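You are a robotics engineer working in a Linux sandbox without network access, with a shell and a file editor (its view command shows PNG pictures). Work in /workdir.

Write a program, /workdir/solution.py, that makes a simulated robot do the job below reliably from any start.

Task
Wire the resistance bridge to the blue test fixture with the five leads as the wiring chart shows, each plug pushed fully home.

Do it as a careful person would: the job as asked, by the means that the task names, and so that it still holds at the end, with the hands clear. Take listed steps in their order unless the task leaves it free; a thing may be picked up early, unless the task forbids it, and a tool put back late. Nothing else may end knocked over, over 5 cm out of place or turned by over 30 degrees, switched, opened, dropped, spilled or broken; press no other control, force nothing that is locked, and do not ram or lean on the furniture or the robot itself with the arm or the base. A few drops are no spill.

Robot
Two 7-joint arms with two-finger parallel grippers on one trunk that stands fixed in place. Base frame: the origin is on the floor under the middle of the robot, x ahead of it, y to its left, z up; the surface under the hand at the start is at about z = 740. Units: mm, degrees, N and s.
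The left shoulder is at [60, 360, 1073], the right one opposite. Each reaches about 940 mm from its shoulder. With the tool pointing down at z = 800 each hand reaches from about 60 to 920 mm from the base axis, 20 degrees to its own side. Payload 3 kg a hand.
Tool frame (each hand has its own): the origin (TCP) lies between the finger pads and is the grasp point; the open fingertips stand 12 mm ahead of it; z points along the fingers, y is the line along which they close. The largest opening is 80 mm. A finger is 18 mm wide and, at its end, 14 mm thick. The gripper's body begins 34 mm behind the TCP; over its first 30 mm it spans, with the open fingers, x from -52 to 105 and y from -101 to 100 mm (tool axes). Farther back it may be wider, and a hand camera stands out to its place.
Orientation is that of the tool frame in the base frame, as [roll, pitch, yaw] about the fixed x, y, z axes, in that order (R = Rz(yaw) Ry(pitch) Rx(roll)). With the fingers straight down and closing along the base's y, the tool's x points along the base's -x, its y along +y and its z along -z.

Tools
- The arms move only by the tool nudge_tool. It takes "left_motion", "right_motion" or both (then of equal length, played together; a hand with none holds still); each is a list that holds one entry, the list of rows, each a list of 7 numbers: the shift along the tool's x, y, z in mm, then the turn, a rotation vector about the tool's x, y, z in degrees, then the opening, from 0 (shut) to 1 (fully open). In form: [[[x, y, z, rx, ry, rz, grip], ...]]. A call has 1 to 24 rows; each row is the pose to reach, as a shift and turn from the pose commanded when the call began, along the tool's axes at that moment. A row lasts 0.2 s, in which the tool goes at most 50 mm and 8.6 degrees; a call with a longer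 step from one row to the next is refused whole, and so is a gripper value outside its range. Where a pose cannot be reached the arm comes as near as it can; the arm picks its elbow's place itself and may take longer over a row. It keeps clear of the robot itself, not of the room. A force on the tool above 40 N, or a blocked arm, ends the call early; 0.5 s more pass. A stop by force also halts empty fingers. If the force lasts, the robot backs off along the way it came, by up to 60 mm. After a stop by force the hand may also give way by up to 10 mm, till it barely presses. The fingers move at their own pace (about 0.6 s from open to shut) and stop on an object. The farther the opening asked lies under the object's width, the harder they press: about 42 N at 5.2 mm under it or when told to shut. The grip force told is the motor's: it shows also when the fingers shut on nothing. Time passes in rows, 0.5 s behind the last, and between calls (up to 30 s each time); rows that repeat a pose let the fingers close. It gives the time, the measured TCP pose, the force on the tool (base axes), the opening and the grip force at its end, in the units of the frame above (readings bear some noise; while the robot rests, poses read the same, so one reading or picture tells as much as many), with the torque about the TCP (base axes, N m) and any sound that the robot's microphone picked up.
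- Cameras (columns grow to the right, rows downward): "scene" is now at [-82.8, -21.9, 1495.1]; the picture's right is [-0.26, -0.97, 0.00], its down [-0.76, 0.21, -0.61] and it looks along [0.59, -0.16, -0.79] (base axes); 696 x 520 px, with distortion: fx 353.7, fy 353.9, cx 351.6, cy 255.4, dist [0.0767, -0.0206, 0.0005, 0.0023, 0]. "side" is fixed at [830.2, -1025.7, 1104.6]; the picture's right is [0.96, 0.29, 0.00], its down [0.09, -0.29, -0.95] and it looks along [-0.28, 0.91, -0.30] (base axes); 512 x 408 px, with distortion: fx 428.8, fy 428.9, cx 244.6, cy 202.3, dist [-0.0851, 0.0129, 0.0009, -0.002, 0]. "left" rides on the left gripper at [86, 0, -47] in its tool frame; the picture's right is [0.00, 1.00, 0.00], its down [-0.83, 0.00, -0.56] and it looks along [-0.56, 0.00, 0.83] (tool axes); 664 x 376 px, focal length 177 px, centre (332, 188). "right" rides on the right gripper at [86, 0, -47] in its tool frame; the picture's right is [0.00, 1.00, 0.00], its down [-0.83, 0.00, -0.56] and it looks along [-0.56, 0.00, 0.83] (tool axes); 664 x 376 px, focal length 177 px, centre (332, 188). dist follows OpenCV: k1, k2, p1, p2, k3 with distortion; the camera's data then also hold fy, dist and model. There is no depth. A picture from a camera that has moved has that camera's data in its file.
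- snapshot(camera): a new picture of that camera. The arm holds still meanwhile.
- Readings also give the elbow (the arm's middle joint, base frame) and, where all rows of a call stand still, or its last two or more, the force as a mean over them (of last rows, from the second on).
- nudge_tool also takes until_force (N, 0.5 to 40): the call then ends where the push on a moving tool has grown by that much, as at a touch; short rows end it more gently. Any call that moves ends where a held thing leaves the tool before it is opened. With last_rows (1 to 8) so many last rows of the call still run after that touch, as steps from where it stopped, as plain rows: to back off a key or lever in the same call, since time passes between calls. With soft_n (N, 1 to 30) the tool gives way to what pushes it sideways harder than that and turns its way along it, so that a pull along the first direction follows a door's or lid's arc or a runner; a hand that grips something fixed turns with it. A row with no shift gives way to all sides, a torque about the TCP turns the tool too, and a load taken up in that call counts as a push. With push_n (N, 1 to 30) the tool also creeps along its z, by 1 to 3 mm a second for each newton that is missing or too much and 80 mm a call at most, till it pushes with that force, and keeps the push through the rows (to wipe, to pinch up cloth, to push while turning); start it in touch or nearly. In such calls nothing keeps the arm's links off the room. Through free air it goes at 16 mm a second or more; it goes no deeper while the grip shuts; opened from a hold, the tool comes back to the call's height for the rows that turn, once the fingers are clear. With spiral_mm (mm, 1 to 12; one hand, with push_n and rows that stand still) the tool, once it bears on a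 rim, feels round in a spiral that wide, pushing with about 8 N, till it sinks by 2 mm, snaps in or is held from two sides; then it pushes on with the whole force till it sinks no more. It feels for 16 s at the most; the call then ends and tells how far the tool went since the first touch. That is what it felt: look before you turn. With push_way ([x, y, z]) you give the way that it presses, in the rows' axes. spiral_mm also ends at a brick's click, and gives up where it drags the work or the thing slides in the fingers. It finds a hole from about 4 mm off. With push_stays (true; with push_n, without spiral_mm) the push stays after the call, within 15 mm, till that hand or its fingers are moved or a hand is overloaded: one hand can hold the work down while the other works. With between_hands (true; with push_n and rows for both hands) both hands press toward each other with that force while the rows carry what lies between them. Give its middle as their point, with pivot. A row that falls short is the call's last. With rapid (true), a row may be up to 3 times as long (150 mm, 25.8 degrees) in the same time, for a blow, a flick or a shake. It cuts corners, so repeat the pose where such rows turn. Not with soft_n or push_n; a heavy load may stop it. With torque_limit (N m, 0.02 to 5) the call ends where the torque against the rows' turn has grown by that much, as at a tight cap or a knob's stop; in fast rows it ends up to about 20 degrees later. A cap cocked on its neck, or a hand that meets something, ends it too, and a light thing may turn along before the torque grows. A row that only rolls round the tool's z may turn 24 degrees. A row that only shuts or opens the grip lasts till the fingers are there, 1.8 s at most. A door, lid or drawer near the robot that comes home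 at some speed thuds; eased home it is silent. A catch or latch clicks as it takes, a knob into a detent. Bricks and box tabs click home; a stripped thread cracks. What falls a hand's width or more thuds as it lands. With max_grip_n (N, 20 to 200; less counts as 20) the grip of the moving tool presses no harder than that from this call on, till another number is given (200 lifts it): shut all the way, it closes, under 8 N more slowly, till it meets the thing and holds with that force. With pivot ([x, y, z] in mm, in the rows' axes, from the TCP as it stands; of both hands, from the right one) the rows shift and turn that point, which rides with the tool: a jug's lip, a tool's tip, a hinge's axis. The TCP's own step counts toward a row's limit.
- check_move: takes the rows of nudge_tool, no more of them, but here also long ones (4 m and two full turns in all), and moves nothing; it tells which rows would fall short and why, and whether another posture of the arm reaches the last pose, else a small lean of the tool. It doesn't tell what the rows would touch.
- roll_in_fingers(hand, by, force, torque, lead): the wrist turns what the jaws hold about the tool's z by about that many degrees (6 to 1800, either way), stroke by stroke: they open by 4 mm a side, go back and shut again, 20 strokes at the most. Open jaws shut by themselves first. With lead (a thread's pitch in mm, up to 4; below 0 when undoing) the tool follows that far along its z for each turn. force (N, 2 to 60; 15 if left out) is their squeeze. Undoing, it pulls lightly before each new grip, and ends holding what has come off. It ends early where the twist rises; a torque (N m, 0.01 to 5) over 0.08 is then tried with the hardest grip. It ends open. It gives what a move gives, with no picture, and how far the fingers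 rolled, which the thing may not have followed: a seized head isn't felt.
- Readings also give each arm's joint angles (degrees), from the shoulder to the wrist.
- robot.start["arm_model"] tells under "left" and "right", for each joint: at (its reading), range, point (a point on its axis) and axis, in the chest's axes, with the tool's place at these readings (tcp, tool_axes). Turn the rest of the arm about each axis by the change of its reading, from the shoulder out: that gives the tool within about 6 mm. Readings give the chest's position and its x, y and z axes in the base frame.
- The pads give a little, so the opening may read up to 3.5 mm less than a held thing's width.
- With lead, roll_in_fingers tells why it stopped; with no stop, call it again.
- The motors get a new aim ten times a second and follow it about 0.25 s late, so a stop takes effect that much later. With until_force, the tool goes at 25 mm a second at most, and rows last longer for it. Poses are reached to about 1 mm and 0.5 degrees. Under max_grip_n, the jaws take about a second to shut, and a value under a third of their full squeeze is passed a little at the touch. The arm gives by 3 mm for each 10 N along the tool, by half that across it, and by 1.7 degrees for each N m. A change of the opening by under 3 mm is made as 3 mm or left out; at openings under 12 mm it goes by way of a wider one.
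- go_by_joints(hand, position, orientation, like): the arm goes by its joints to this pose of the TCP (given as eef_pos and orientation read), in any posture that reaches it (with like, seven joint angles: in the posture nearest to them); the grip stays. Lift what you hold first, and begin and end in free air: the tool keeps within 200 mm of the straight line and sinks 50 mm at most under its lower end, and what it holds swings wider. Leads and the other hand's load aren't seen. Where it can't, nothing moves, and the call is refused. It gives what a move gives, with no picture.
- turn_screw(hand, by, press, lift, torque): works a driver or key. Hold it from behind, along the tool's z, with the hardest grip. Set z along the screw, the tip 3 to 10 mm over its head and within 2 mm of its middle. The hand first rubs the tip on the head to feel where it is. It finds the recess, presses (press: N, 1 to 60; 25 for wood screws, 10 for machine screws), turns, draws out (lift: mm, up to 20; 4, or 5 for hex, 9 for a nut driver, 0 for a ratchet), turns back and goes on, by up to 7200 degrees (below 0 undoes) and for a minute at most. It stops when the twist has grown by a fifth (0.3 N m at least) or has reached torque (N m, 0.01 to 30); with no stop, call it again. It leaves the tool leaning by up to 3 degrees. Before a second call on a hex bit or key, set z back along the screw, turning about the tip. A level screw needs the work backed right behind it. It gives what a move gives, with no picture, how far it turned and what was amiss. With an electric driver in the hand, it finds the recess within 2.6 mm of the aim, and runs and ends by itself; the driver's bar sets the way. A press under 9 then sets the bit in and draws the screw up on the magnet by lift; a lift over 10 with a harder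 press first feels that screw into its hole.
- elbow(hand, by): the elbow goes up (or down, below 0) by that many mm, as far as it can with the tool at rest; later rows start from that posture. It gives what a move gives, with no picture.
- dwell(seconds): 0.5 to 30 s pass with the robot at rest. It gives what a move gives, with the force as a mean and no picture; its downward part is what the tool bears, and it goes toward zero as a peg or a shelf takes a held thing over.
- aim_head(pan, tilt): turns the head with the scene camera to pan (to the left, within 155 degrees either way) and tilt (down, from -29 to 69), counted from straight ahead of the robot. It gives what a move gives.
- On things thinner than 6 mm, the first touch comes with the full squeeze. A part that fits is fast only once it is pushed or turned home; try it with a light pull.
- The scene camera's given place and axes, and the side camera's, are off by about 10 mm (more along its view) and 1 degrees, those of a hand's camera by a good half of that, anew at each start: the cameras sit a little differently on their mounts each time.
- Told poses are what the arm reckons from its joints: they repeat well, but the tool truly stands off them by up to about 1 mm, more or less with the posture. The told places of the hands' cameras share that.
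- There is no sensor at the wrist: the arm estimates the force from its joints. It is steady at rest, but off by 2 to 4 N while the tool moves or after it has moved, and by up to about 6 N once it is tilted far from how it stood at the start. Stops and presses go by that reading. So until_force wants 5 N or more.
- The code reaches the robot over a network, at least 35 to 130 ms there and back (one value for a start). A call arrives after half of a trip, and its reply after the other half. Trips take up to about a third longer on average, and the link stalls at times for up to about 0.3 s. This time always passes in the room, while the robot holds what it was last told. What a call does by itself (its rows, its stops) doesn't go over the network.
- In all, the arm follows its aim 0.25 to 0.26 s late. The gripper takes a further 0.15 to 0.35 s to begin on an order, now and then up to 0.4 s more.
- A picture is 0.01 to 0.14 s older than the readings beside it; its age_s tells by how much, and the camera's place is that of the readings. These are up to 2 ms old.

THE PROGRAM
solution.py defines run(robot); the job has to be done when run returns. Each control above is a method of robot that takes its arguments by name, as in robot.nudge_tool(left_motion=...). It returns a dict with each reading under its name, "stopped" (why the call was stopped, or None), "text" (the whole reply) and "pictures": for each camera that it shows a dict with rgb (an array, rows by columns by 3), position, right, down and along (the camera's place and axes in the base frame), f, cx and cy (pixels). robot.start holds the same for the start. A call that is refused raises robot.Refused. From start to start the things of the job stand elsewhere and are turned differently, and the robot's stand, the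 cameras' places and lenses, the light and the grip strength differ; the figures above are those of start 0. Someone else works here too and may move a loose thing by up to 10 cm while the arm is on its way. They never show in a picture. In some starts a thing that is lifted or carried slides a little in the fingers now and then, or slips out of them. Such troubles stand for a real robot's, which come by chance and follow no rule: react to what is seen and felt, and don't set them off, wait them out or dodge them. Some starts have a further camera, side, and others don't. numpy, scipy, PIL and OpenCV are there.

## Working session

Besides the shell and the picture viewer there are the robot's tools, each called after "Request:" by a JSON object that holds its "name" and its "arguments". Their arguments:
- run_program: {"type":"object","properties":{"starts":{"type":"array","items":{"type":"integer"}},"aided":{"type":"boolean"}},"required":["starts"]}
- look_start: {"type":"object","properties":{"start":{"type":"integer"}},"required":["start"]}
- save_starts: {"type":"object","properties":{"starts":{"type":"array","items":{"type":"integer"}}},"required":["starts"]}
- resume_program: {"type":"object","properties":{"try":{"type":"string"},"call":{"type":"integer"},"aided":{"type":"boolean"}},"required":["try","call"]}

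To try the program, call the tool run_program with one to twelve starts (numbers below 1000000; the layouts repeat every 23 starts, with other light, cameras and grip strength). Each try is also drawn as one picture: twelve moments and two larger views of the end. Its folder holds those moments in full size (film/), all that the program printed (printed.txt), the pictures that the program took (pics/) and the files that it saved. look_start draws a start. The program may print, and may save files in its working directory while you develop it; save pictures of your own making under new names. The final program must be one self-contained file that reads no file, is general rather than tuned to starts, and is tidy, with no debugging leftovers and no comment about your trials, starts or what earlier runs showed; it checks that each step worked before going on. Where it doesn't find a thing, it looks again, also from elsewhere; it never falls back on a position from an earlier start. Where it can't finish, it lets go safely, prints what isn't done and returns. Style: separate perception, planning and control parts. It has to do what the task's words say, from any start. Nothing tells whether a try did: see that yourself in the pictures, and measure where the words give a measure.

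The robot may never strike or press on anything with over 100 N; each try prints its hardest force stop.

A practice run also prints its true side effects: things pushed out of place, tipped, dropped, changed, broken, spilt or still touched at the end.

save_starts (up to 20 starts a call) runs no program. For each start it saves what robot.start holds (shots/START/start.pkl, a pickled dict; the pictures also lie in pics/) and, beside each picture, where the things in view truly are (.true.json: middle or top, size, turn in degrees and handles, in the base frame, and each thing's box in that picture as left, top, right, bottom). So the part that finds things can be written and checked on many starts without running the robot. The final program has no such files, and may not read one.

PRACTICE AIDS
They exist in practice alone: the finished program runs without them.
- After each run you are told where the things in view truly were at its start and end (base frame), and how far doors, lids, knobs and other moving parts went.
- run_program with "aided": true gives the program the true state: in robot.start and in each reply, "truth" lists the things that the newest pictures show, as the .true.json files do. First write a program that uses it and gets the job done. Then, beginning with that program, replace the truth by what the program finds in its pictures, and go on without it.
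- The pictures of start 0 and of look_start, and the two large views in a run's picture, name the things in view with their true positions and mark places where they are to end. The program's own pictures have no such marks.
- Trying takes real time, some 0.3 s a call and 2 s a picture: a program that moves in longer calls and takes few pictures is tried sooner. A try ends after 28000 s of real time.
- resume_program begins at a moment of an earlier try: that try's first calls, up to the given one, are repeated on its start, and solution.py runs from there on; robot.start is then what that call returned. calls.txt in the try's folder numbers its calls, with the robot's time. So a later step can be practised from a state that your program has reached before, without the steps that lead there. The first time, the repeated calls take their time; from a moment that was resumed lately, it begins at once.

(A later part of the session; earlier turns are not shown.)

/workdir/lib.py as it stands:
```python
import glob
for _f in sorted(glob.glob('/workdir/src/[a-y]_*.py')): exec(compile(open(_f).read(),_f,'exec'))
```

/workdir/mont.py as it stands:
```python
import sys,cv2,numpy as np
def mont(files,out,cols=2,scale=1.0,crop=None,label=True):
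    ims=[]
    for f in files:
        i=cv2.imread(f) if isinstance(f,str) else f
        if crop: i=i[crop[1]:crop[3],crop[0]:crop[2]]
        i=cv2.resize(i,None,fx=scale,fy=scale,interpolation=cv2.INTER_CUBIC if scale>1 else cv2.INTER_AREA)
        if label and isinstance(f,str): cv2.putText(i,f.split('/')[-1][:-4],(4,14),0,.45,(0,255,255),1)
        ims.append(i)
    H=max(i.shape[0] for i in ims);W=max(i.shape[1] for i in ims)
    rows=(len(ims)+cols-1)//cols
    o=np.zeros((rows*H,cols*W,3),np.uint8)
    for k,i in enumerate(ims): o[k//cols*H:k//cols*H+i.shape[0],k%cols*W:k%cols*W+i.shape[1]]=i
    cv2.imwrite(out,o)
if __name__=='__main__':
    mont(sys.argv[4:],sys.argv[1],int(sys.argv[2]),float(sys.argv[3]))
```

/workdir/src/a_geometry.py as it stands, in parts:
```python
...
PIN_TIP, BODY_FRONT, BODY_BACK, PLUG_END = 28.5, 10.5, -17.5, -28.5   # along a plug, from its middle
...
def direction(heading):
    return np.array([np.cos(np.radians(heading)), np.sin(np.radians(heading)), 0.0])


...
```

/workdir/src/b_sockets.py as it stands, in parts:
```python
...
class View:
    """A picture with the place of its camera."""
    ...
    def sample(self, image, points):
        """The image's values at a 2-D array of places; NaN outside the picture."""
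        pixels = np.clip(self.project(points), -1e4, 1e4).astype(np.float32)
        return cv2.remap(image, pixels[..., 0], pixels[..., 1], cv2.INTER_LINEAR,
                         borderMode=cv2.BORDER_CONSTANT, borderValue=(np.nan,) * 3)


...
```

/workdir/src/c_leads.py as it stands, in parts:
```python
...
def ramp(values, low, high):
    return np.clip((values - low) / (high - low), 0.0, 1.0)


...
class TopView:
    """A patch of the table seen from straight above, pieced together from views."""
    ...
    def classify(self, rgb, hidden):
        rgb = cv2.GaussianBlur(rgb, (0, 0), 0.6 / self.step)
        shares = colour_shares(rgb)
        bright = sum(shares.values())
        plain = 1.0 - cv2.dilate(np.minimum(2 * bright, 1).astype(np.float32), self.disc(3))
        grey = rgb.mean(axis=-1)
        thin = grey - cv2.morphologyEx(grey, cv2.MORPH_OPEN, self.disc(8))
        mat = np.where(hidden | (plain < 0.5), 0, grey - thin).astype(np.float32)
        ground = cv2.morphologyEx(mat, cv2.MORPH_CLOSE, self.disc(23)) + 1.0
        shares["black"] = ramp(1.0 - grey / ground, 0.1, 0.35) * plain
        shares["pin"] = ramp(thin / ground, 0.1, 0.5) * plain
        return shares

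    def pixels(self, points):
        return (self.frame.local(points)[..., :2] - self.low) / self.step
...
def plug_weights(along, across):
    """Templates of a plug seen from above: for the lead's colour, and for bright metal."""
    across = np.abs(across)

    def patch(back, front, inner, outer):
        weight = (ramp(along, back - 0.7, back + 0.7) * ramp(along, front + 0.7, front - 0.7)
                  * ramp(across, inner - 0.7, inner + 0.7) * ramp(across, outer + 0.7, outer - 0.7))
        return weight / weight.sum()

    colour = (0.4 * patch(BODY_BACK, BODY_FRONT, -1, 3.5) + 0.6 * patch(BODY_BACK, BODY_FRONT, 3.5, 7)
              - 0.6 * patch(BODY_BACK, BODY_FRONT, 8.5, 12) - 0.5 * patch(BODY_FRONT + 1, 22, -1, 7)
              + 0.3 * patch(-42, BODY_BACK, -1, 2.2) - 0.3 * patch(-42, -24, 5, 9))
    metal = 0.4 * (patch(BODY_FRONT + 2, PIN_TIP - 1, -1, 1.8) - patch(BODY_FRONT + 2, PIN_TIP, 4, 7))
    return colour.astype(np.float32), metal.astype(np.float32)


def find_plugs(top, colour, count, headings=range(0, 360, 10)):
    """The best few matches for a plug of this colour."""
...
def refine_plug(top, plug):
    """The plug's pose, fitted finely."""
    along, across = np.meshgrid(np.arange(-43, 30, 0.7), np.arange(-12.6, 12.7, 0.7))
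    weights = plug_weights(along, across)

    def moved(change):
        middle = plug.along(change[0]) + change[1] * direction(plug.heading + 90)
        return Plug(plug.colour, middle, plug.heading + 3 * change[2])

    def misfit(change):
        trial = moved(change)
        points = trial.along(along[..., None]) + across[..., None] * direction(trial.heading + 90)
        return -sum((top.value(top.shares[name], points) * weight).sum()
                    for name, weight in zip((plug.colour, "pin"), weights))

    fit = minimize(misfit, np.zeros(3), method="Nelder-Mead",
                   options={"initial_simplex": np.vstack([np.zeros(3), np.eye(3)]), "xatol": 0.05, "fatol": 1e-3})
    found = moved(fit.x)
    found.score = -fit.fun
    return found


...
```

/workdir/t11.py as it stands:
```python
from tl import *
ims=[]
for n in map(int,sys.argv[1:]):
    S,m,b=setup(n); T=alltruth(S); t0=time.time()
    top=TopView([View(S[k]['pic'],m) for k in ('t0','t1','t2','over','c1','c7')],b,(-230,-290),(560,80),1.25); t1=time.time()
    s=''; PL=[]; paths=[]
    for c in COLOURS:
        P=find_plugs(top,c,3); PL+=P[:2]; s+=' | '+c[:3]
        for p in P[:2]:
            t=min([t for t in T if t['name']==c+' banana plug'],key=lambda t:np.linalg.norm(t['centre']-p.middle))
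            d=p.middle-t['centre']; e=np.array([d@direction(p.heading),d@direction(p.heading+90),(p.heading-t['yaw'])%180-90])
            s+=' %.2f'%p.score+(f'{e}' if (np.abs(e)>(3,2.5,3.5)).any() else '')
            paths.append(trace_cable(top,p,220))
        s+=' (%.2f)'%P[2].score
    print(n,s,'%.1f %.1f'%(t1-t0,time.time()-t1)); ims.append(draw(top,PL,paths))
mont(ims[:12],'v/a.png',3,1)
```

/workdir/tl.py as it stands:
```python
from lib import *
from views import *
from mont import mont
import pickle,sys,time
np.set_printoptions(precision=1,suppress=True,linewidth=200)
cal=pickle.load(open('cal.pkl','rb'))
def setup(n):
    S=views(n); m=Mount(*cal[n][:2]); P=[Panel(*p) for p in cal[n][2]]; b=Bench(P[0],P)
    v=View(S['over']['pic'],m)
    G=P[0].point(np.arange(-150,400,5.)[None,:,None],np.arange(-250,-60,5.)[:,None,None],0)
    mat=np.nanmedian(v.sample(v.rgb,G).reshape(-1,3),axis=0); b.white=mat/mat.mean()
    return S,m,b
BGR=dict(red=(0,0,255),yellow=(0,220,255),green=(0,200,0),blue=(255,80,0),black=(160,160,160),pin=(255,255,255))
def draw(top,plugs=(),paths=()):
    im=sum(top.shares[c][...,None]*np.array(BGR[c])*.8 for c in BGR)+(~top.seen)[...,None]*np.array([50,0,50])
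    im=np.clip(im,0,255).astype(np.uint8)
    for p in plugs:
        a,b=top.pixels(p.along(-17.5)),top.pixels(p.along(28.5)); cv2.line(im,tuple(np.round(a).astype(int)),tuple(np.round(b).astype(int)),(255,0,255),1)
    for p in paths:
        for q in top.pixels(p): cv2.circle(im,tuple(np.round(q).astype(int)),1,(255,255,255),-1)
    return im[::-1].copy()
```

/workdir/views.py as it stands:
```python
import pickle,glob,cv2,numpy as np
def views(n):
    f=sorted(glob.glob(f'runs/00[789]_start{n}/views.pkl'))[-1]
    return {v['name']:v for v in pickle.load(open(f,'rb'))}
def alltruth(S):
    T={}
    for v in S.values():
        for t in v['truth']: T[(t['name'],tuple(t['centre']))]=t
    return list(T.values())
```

View /workdir/v/a.png

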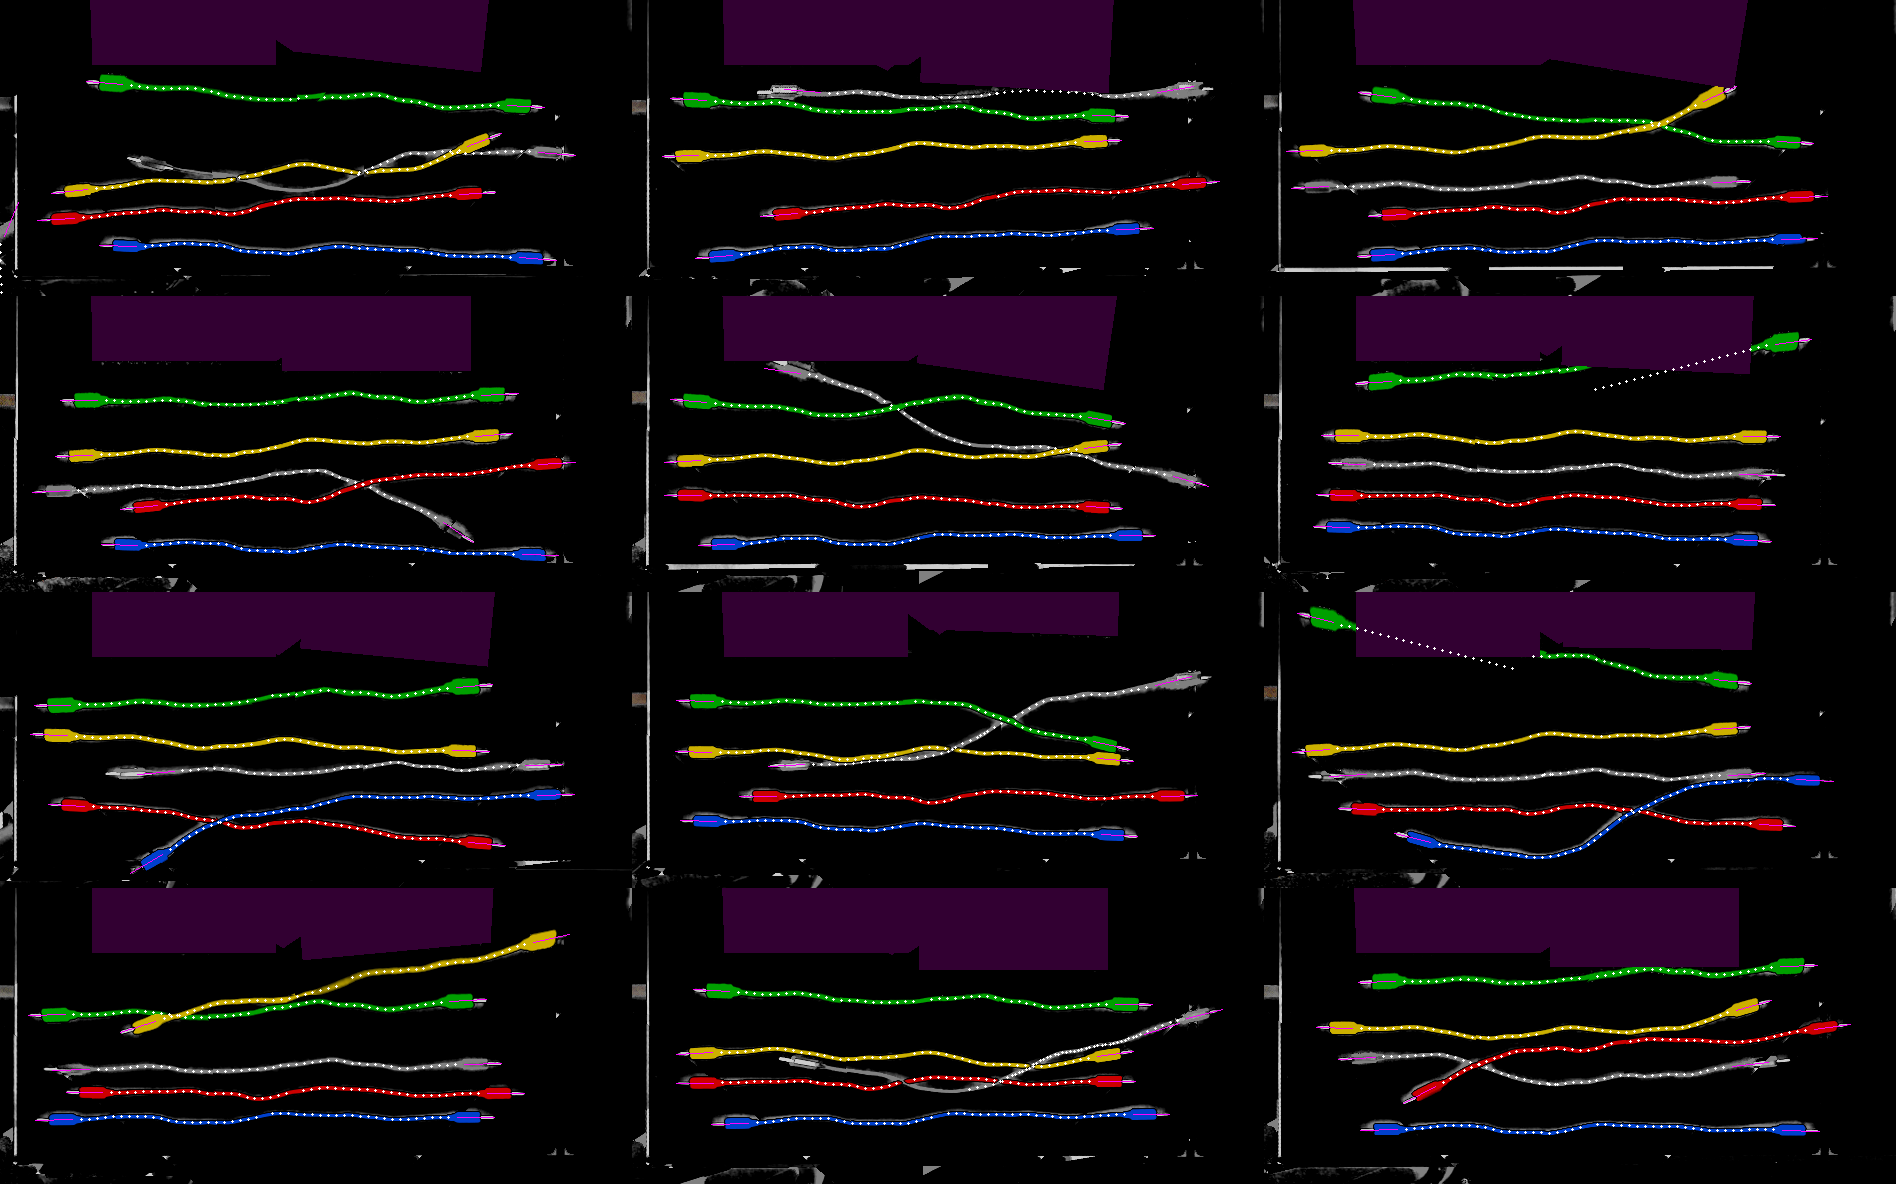

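```bash
cd /workdir && cat > t12.py <<'E'
from tl import *
ims=[]
for n in map(int,sys.argv[1:]):
    S,m,b=setup(n); T=alltruth(S)
    P=sorted([t for t in T if t['name']=='black banana plug'],key=lambda t:t['centre']@b.frame.right)
    for t,ks in zip(P,(('t0','c2','over'),('t2','c7','c6'))):
        hd=t['yaw']+90
        if (direction(hd)@b.frame.right>0)!=(t is P[1]): hd+=180
        al,ac=np.meshgrid(np.arange(-60,45,1/3),np.arange(-22,22,1/3))
        G=np.array(t['centre'])+al[...,None]*direction(hd)+ac[...,None]*direction(hd-90)
        for k in ks:
            v=View(S[k]['pic'],m); I=np.nan_to_num(v.sample(v.rgb,G))*1.5
            i=cv2.cvtColor(np.clip(I,0,255).astype(np.uint8),cv2.COLOR_RGB2BGR); cv2.putText(i,f'{n} {k}',(4,14),0,.5,(0,255,255),1)
            for a in (-17.5,10.5,28.5): cv2.line(i,(int((a+60)*3),0),(int((a+60)*3),20),(0,0,255),1)
            ims.append(i)
mont(ims,'v/a.png',6,1)
E
python t12.py 0 1 3 4 5 6 8 9 14 17 18 20 22
```

```text
(no output)
```

View /workdir/v/a.png

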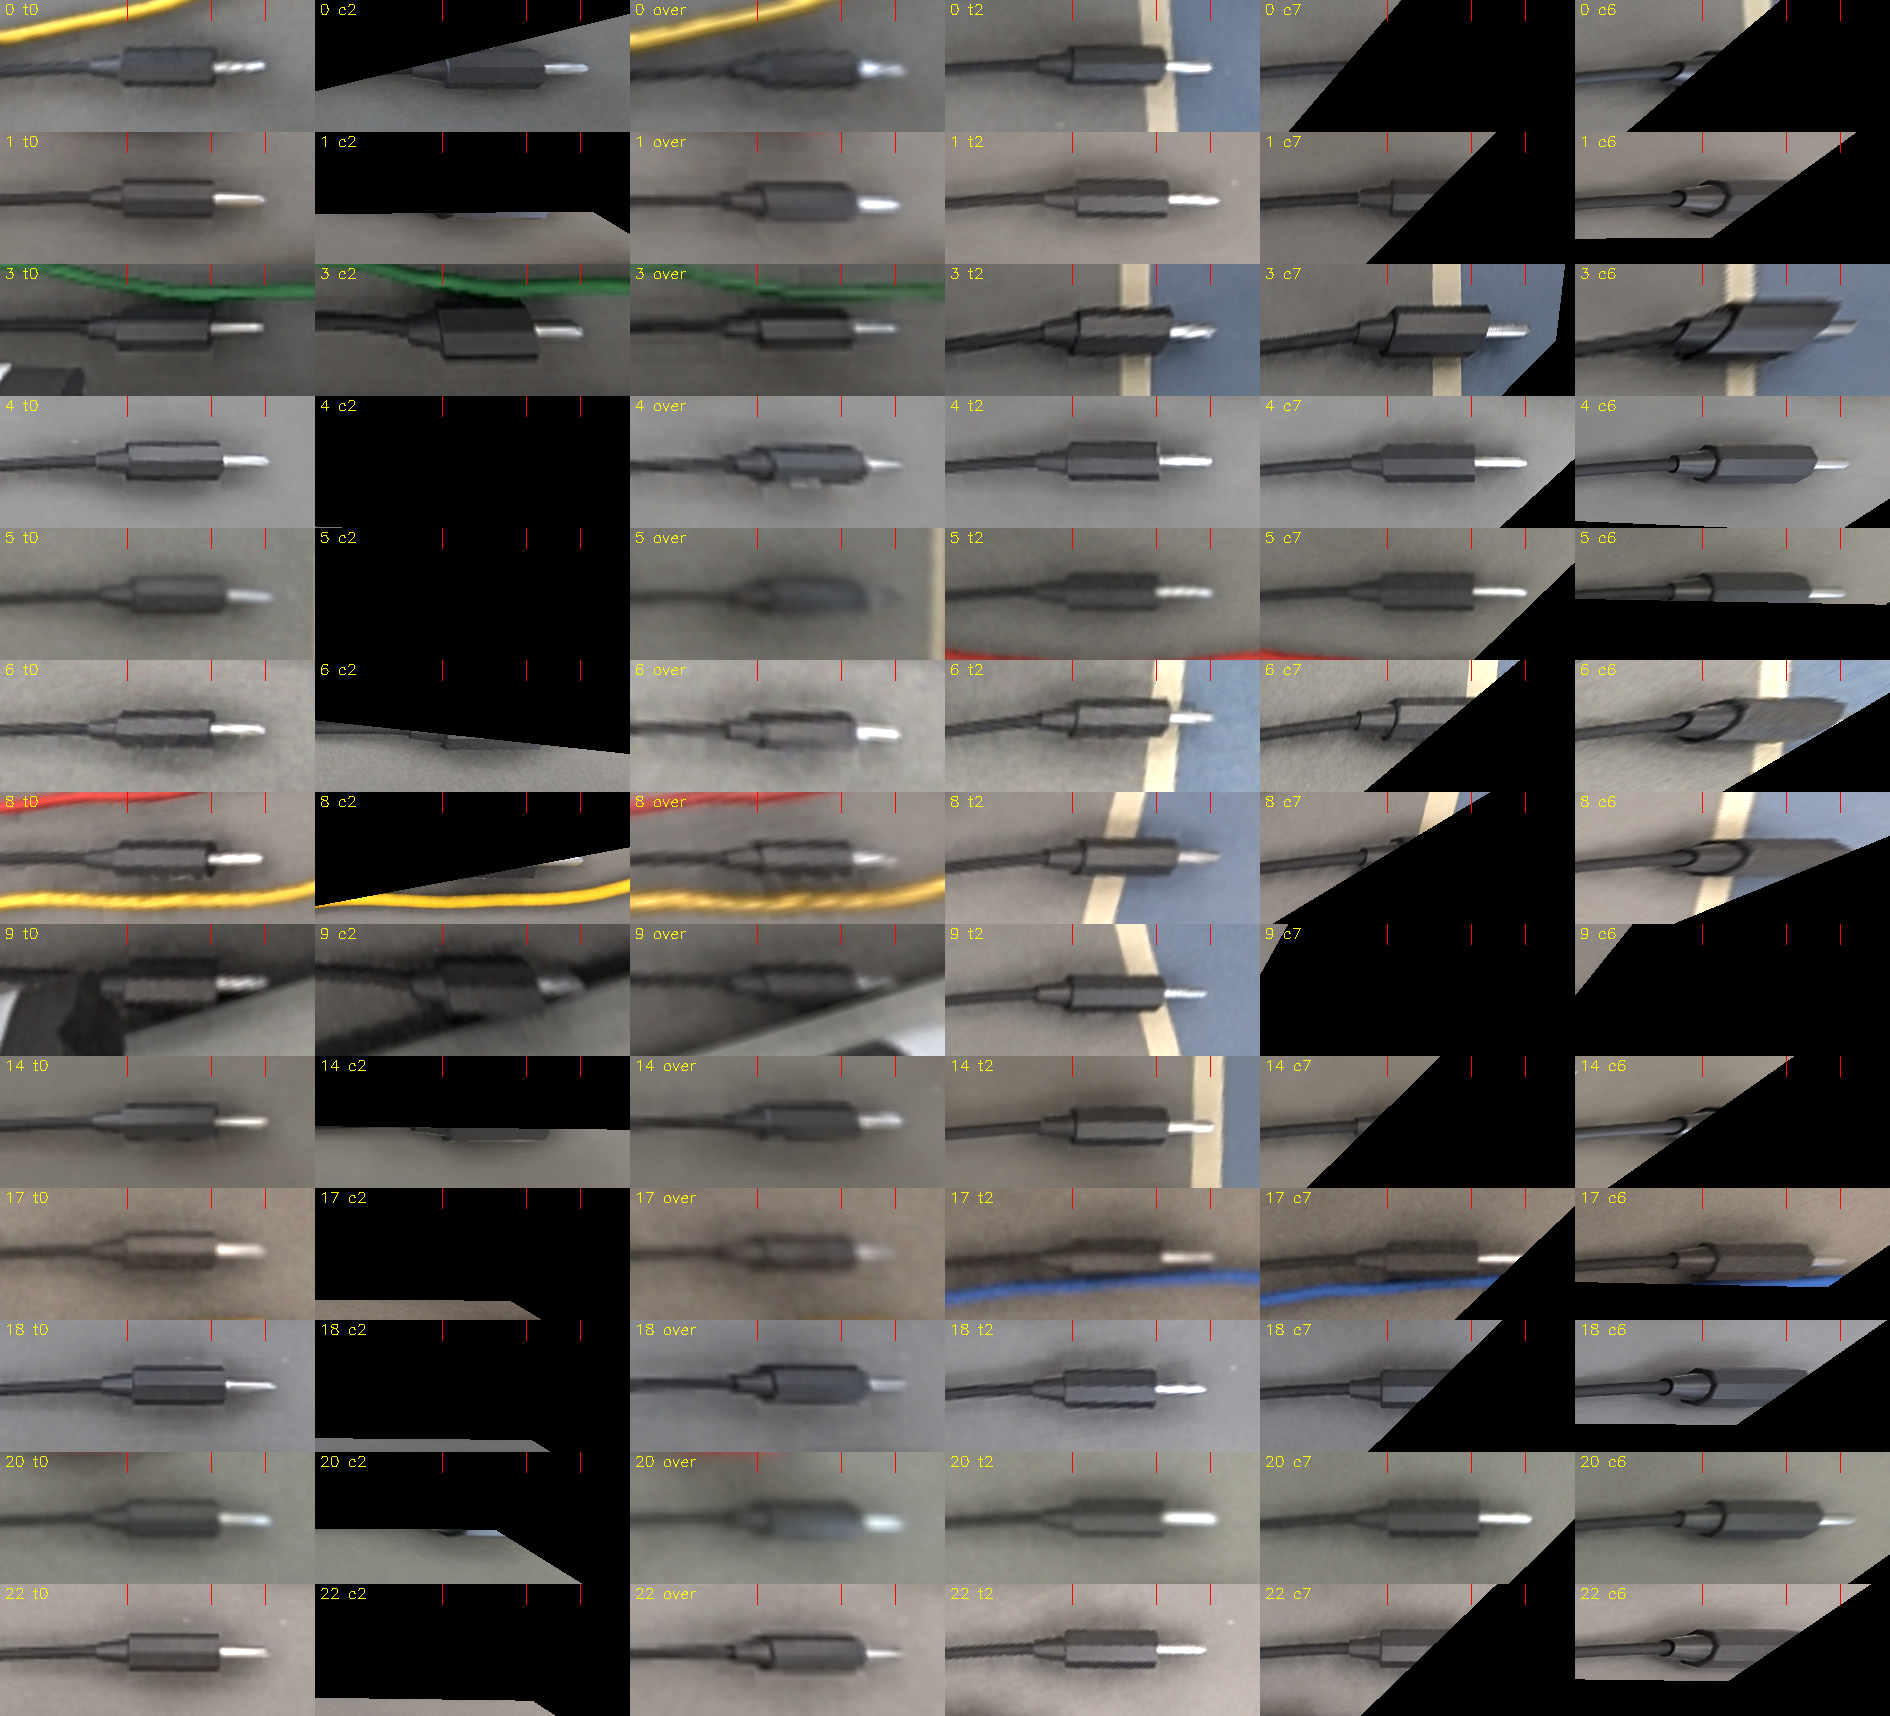

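```bash
cd /workdir && python - <<'E'
p='/workdir/src/c_leads.py'; s=open(p).read()
s=s.replace('''ramp(1.0 - grey / ground, 0.1, 0.35) * plain''','''ramp(1.0 - grey / ground, 0.08, 0.42) * plain''')
s=s.replace('''metal = 0.4 * (patch(BODY_FRONT + 2, PIN_TIP - 1, -1, 1.8) - patch(BODY_FRONT + 2, PIN_TIP, 4, 7))''','''metal = 0.7 * (patch(BODY_FRONT + 1, PIN_TIP, -1, 1.8) - patch(BODY_FRONT + 1, PIN_TIP, 3.5, 7)
                   - 0.3 * patch(BODY_FRONT - 6, BODY_FRONT, -1, 1.8) - 0.3 * patch(PIN_TIP + 1, PIN_TIP + 7, -1, 1.8))''')
s=s.replace("np.arange(-43, 30, 0.7)","np.arange(-43, 37, 0.7)")
s=s.replace('''ramp(thin / ground, 0.1, 0.5) * plain''','''ramp((thin - np.maximum(ground - grey, 0)) / ground, 0.1, 0.6) * plain''')
open(p,'w').write(s)
E
sed -i "s/('t0','t1','t2','over','c1','c7')/('t0','t1','t2','over')/" t11.py
python t11.py 0 3 5 7 9 13 14 15 17 20 8 10 1 2 4 6 11 12 16 18 19 21 22 | sed 's/red.*| blu/blu/'
```

```text
0  | blu 1.69 1.61 (0.82) | bla 1.20 1.02 (0.75) 0.4 2.9
3  | blu 1.64 1.60 (0.82) | bla 1.03[ 3.6 -0.8  1.9] 0.88[ 295.8 -178.   -13. ] (0.97) 0.3 2.8
5  | blu 1.74 1.28[ 3.6  0.2 -0.8] (0.79) | bla 1.52 1.11[ 3.6 -0.8  1.2] (0.78) 0.3 2.8
7  | blu 1.48 1.64 (0.82) | bla 1.15 1.18[4.2 0.2 1.7] (0.62) 0.3 2.8
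9  | blu 1.60[2.2 2.5 1.2] 1.60 (0.77) | bla 1.09 0.68[-265.1  114.1   89.1] (0.62) 0.3 2.9
13  | blu 1.67 1.60[3.9 0.6 1.1] (0.79) | bla 1.24 1.16 (0.55) 0.4 2.8
14  | blu 1.49 1.25 (0.82) | bla 1.10 1.00 (0.69) 0.3 2.7
15  | blu 1.72 1.56 (0.79) | bla 0.95[12.4  0.3  4. ] 0.79 (0.75) 0.3 2.7
17  | blu 1.75 1.25 (0.84) | bla 1.07 1.05 (0.90) 0.3 2.8
20  | blu 1.76 1.65 (0.80) | bla 1.43 1.27 (0.62) 0.3 2.9
8  | blu 1.64 1.58 (0.77) | bla 1.04[ 5.1  0.5 -0.8] 0.74[-33.1   1.1   2.2] (0.65) 0.3 2.7
10  | blu 1.66 1.58 (0.77) | bla 1.13 1.14 (0.69) 0.3 2.8
1  | blu 1.62 1.37[ 6.6 -0.6 -2. ] (0.71) | bla 1.24 1.12 (0.78) 0.3 2.8
2  | blu 1.66 1.72 (0.80) | bla 1.28 1.16 (0.69) 0.4 2.8
4  | blu 1.57 1.65 (0.79) | bla 1.37 1.07 (0.81) 0.3 2.8
6  | blu 1.66 1.61 (0.82) | bla 1.05 0.94 (0.60) 0.4 2.8
11  | blu 1.53[3.1 0.9 1.2] 1.04[ 6.9 -1.2 -2.6] (0.76) | bla 1.29 0.98[3.9 0.2 1.4] (0.77) 0.3 2.8
12  | blu 1.55 1.59 (0.78) | bla 1.37 1.07 (0.63) 0.4 2.9
16  | blu 1.60 1.43[4.5 0.8 0.7] (0.79) | bla 1.28 1.08 (0.61) 0.3 2.9
18  | blu 1.59[3.2 1.7 1.1] 1.25[ 3.8 -2.3 -0.6] (0.77) | bla 1.12[ 3.9 -0.1  1.8] 1.17 (0.62) 0.3 2.8
19  | blu 1.67 1.52 (0.80) | bla 1.50 1.29 (0.79) 0.3 2.9
21  | blu 1.69 1.53 (0.77) | bla 1.33 1.39 (0.69) 0.3 2.9
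22  | blu 1.63 1.47[4.1 0.9 0.4] (0.78) | bla 1.16 1.12 (0.85) 0.3 3.1
```

```bash
cd /workdir && python - <<'E'
p='/workdir/src/c_leads.py'; s=open(p).read()
a=s.index("        thin = grey - cv2"); b=s.index("        return shares\n\n    def pixels")
s=s[:a]+'''        mat = np.where(hidden | (plain < 0.5), np.median(grey[~hidden]), grey)
        ground = cv2.medianBlur(np.clip(mat, 1, 255).astype(np.uint8), 2 * int(25 / self.step) + 1)
        shares["black"] = ramp(grey / ground, 0.92, 0.6) * plain
        shares["pin"] = ramp(grey / ground, 1.1, 1.6) * plain
'''+s[b:]
open(p,'w').write(s)
E
cat > t13.py <<'E'
from tl import *
ims=[];M=[]
for n in range(23):
    S,m,b=setup(n); T=alltruth(S)
    top=TopView([View(S[k]['pic'],m) for k in ('t0','t1','t2','over')],b,(-215,-275),(560,80),1.25)
    c='black'; P=find_plugs(top,c,4); s=''; good=[];bad=[]
    for p in P:
        t=min([t for t in T if t['name']==c+' banana plug'],key=lambda t:np.linalg.norm(t['centre']-p.middle))
        d=p.middle-t['centre']; e=np.array([d@direction(p.heading),d@direction(p.heading+90),(p.heading-t['yaw'])%180-90])
        ok=(np.abs(e)<(8,4,8)).all(); (good if ok else bad).append(p.score)
        if ok: s+=' %.2f'%p.score+(f'{e}' if (np.abs(e)>(3,2.5,3.5)).any() else '')
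    print(n,s,'bad %.2f'%max(bad), 'MISS' if len(good)<2 or min(good)<max(bad) else '')
    if len(good)<2 or min(good)<max(bad)+.25: ims.append(draw(top,P))
mont(ims[:12],'v/a.png',2,1.3)
E
python t13.py
```

```text
0  1.27 1.03 bad 0.87 
1  1.15 1.09 bad 0.71 
2  1.24 1.13 bad 0.74 
3  1.13[ 5.6 -0.3 -0.6] 0.94[ 3.6 -0.5  1.5] bad 0.73 
4  1.26 0.92 bad 0.71 
5  1.42 1.05[ 4.9 -0.8  1.2] bad 0.80 
6  0.97 0.93 bad 0.79 
7  1.13 1.14[4.8 0.3 1.8] bad 0.84 
8  1.03 0.89[ 5.8  0.5 -1.2] bad 0.80 
9  1.05 bad 0.76 MISS
10  1.11 0.95 bad 0.77 
11  1.36 0.91[4.8 0.2 1.5] bad 0.74 
12  1.27 0.97 bad 0.74 
13  1.24 bad 1.17 MISS
14  0.95 0.95 bad 0.84 
15  0.81 bad 0.92 MISS
16  1.28 0.96 bad 0.85 
17  1.04 0.85 bad 1.02 MISS
18  0.98[ 4.  -0.1  1.8] 1.10 bad 0.76 
19  1.39 1.13[ 3.1 -0.8  2.1] bad 0.74 
20  1.39 1.08 bad 0.72 
21  1.20 1.25 bad 0.77 
22  1.11 1.03 bad 0.89 
```

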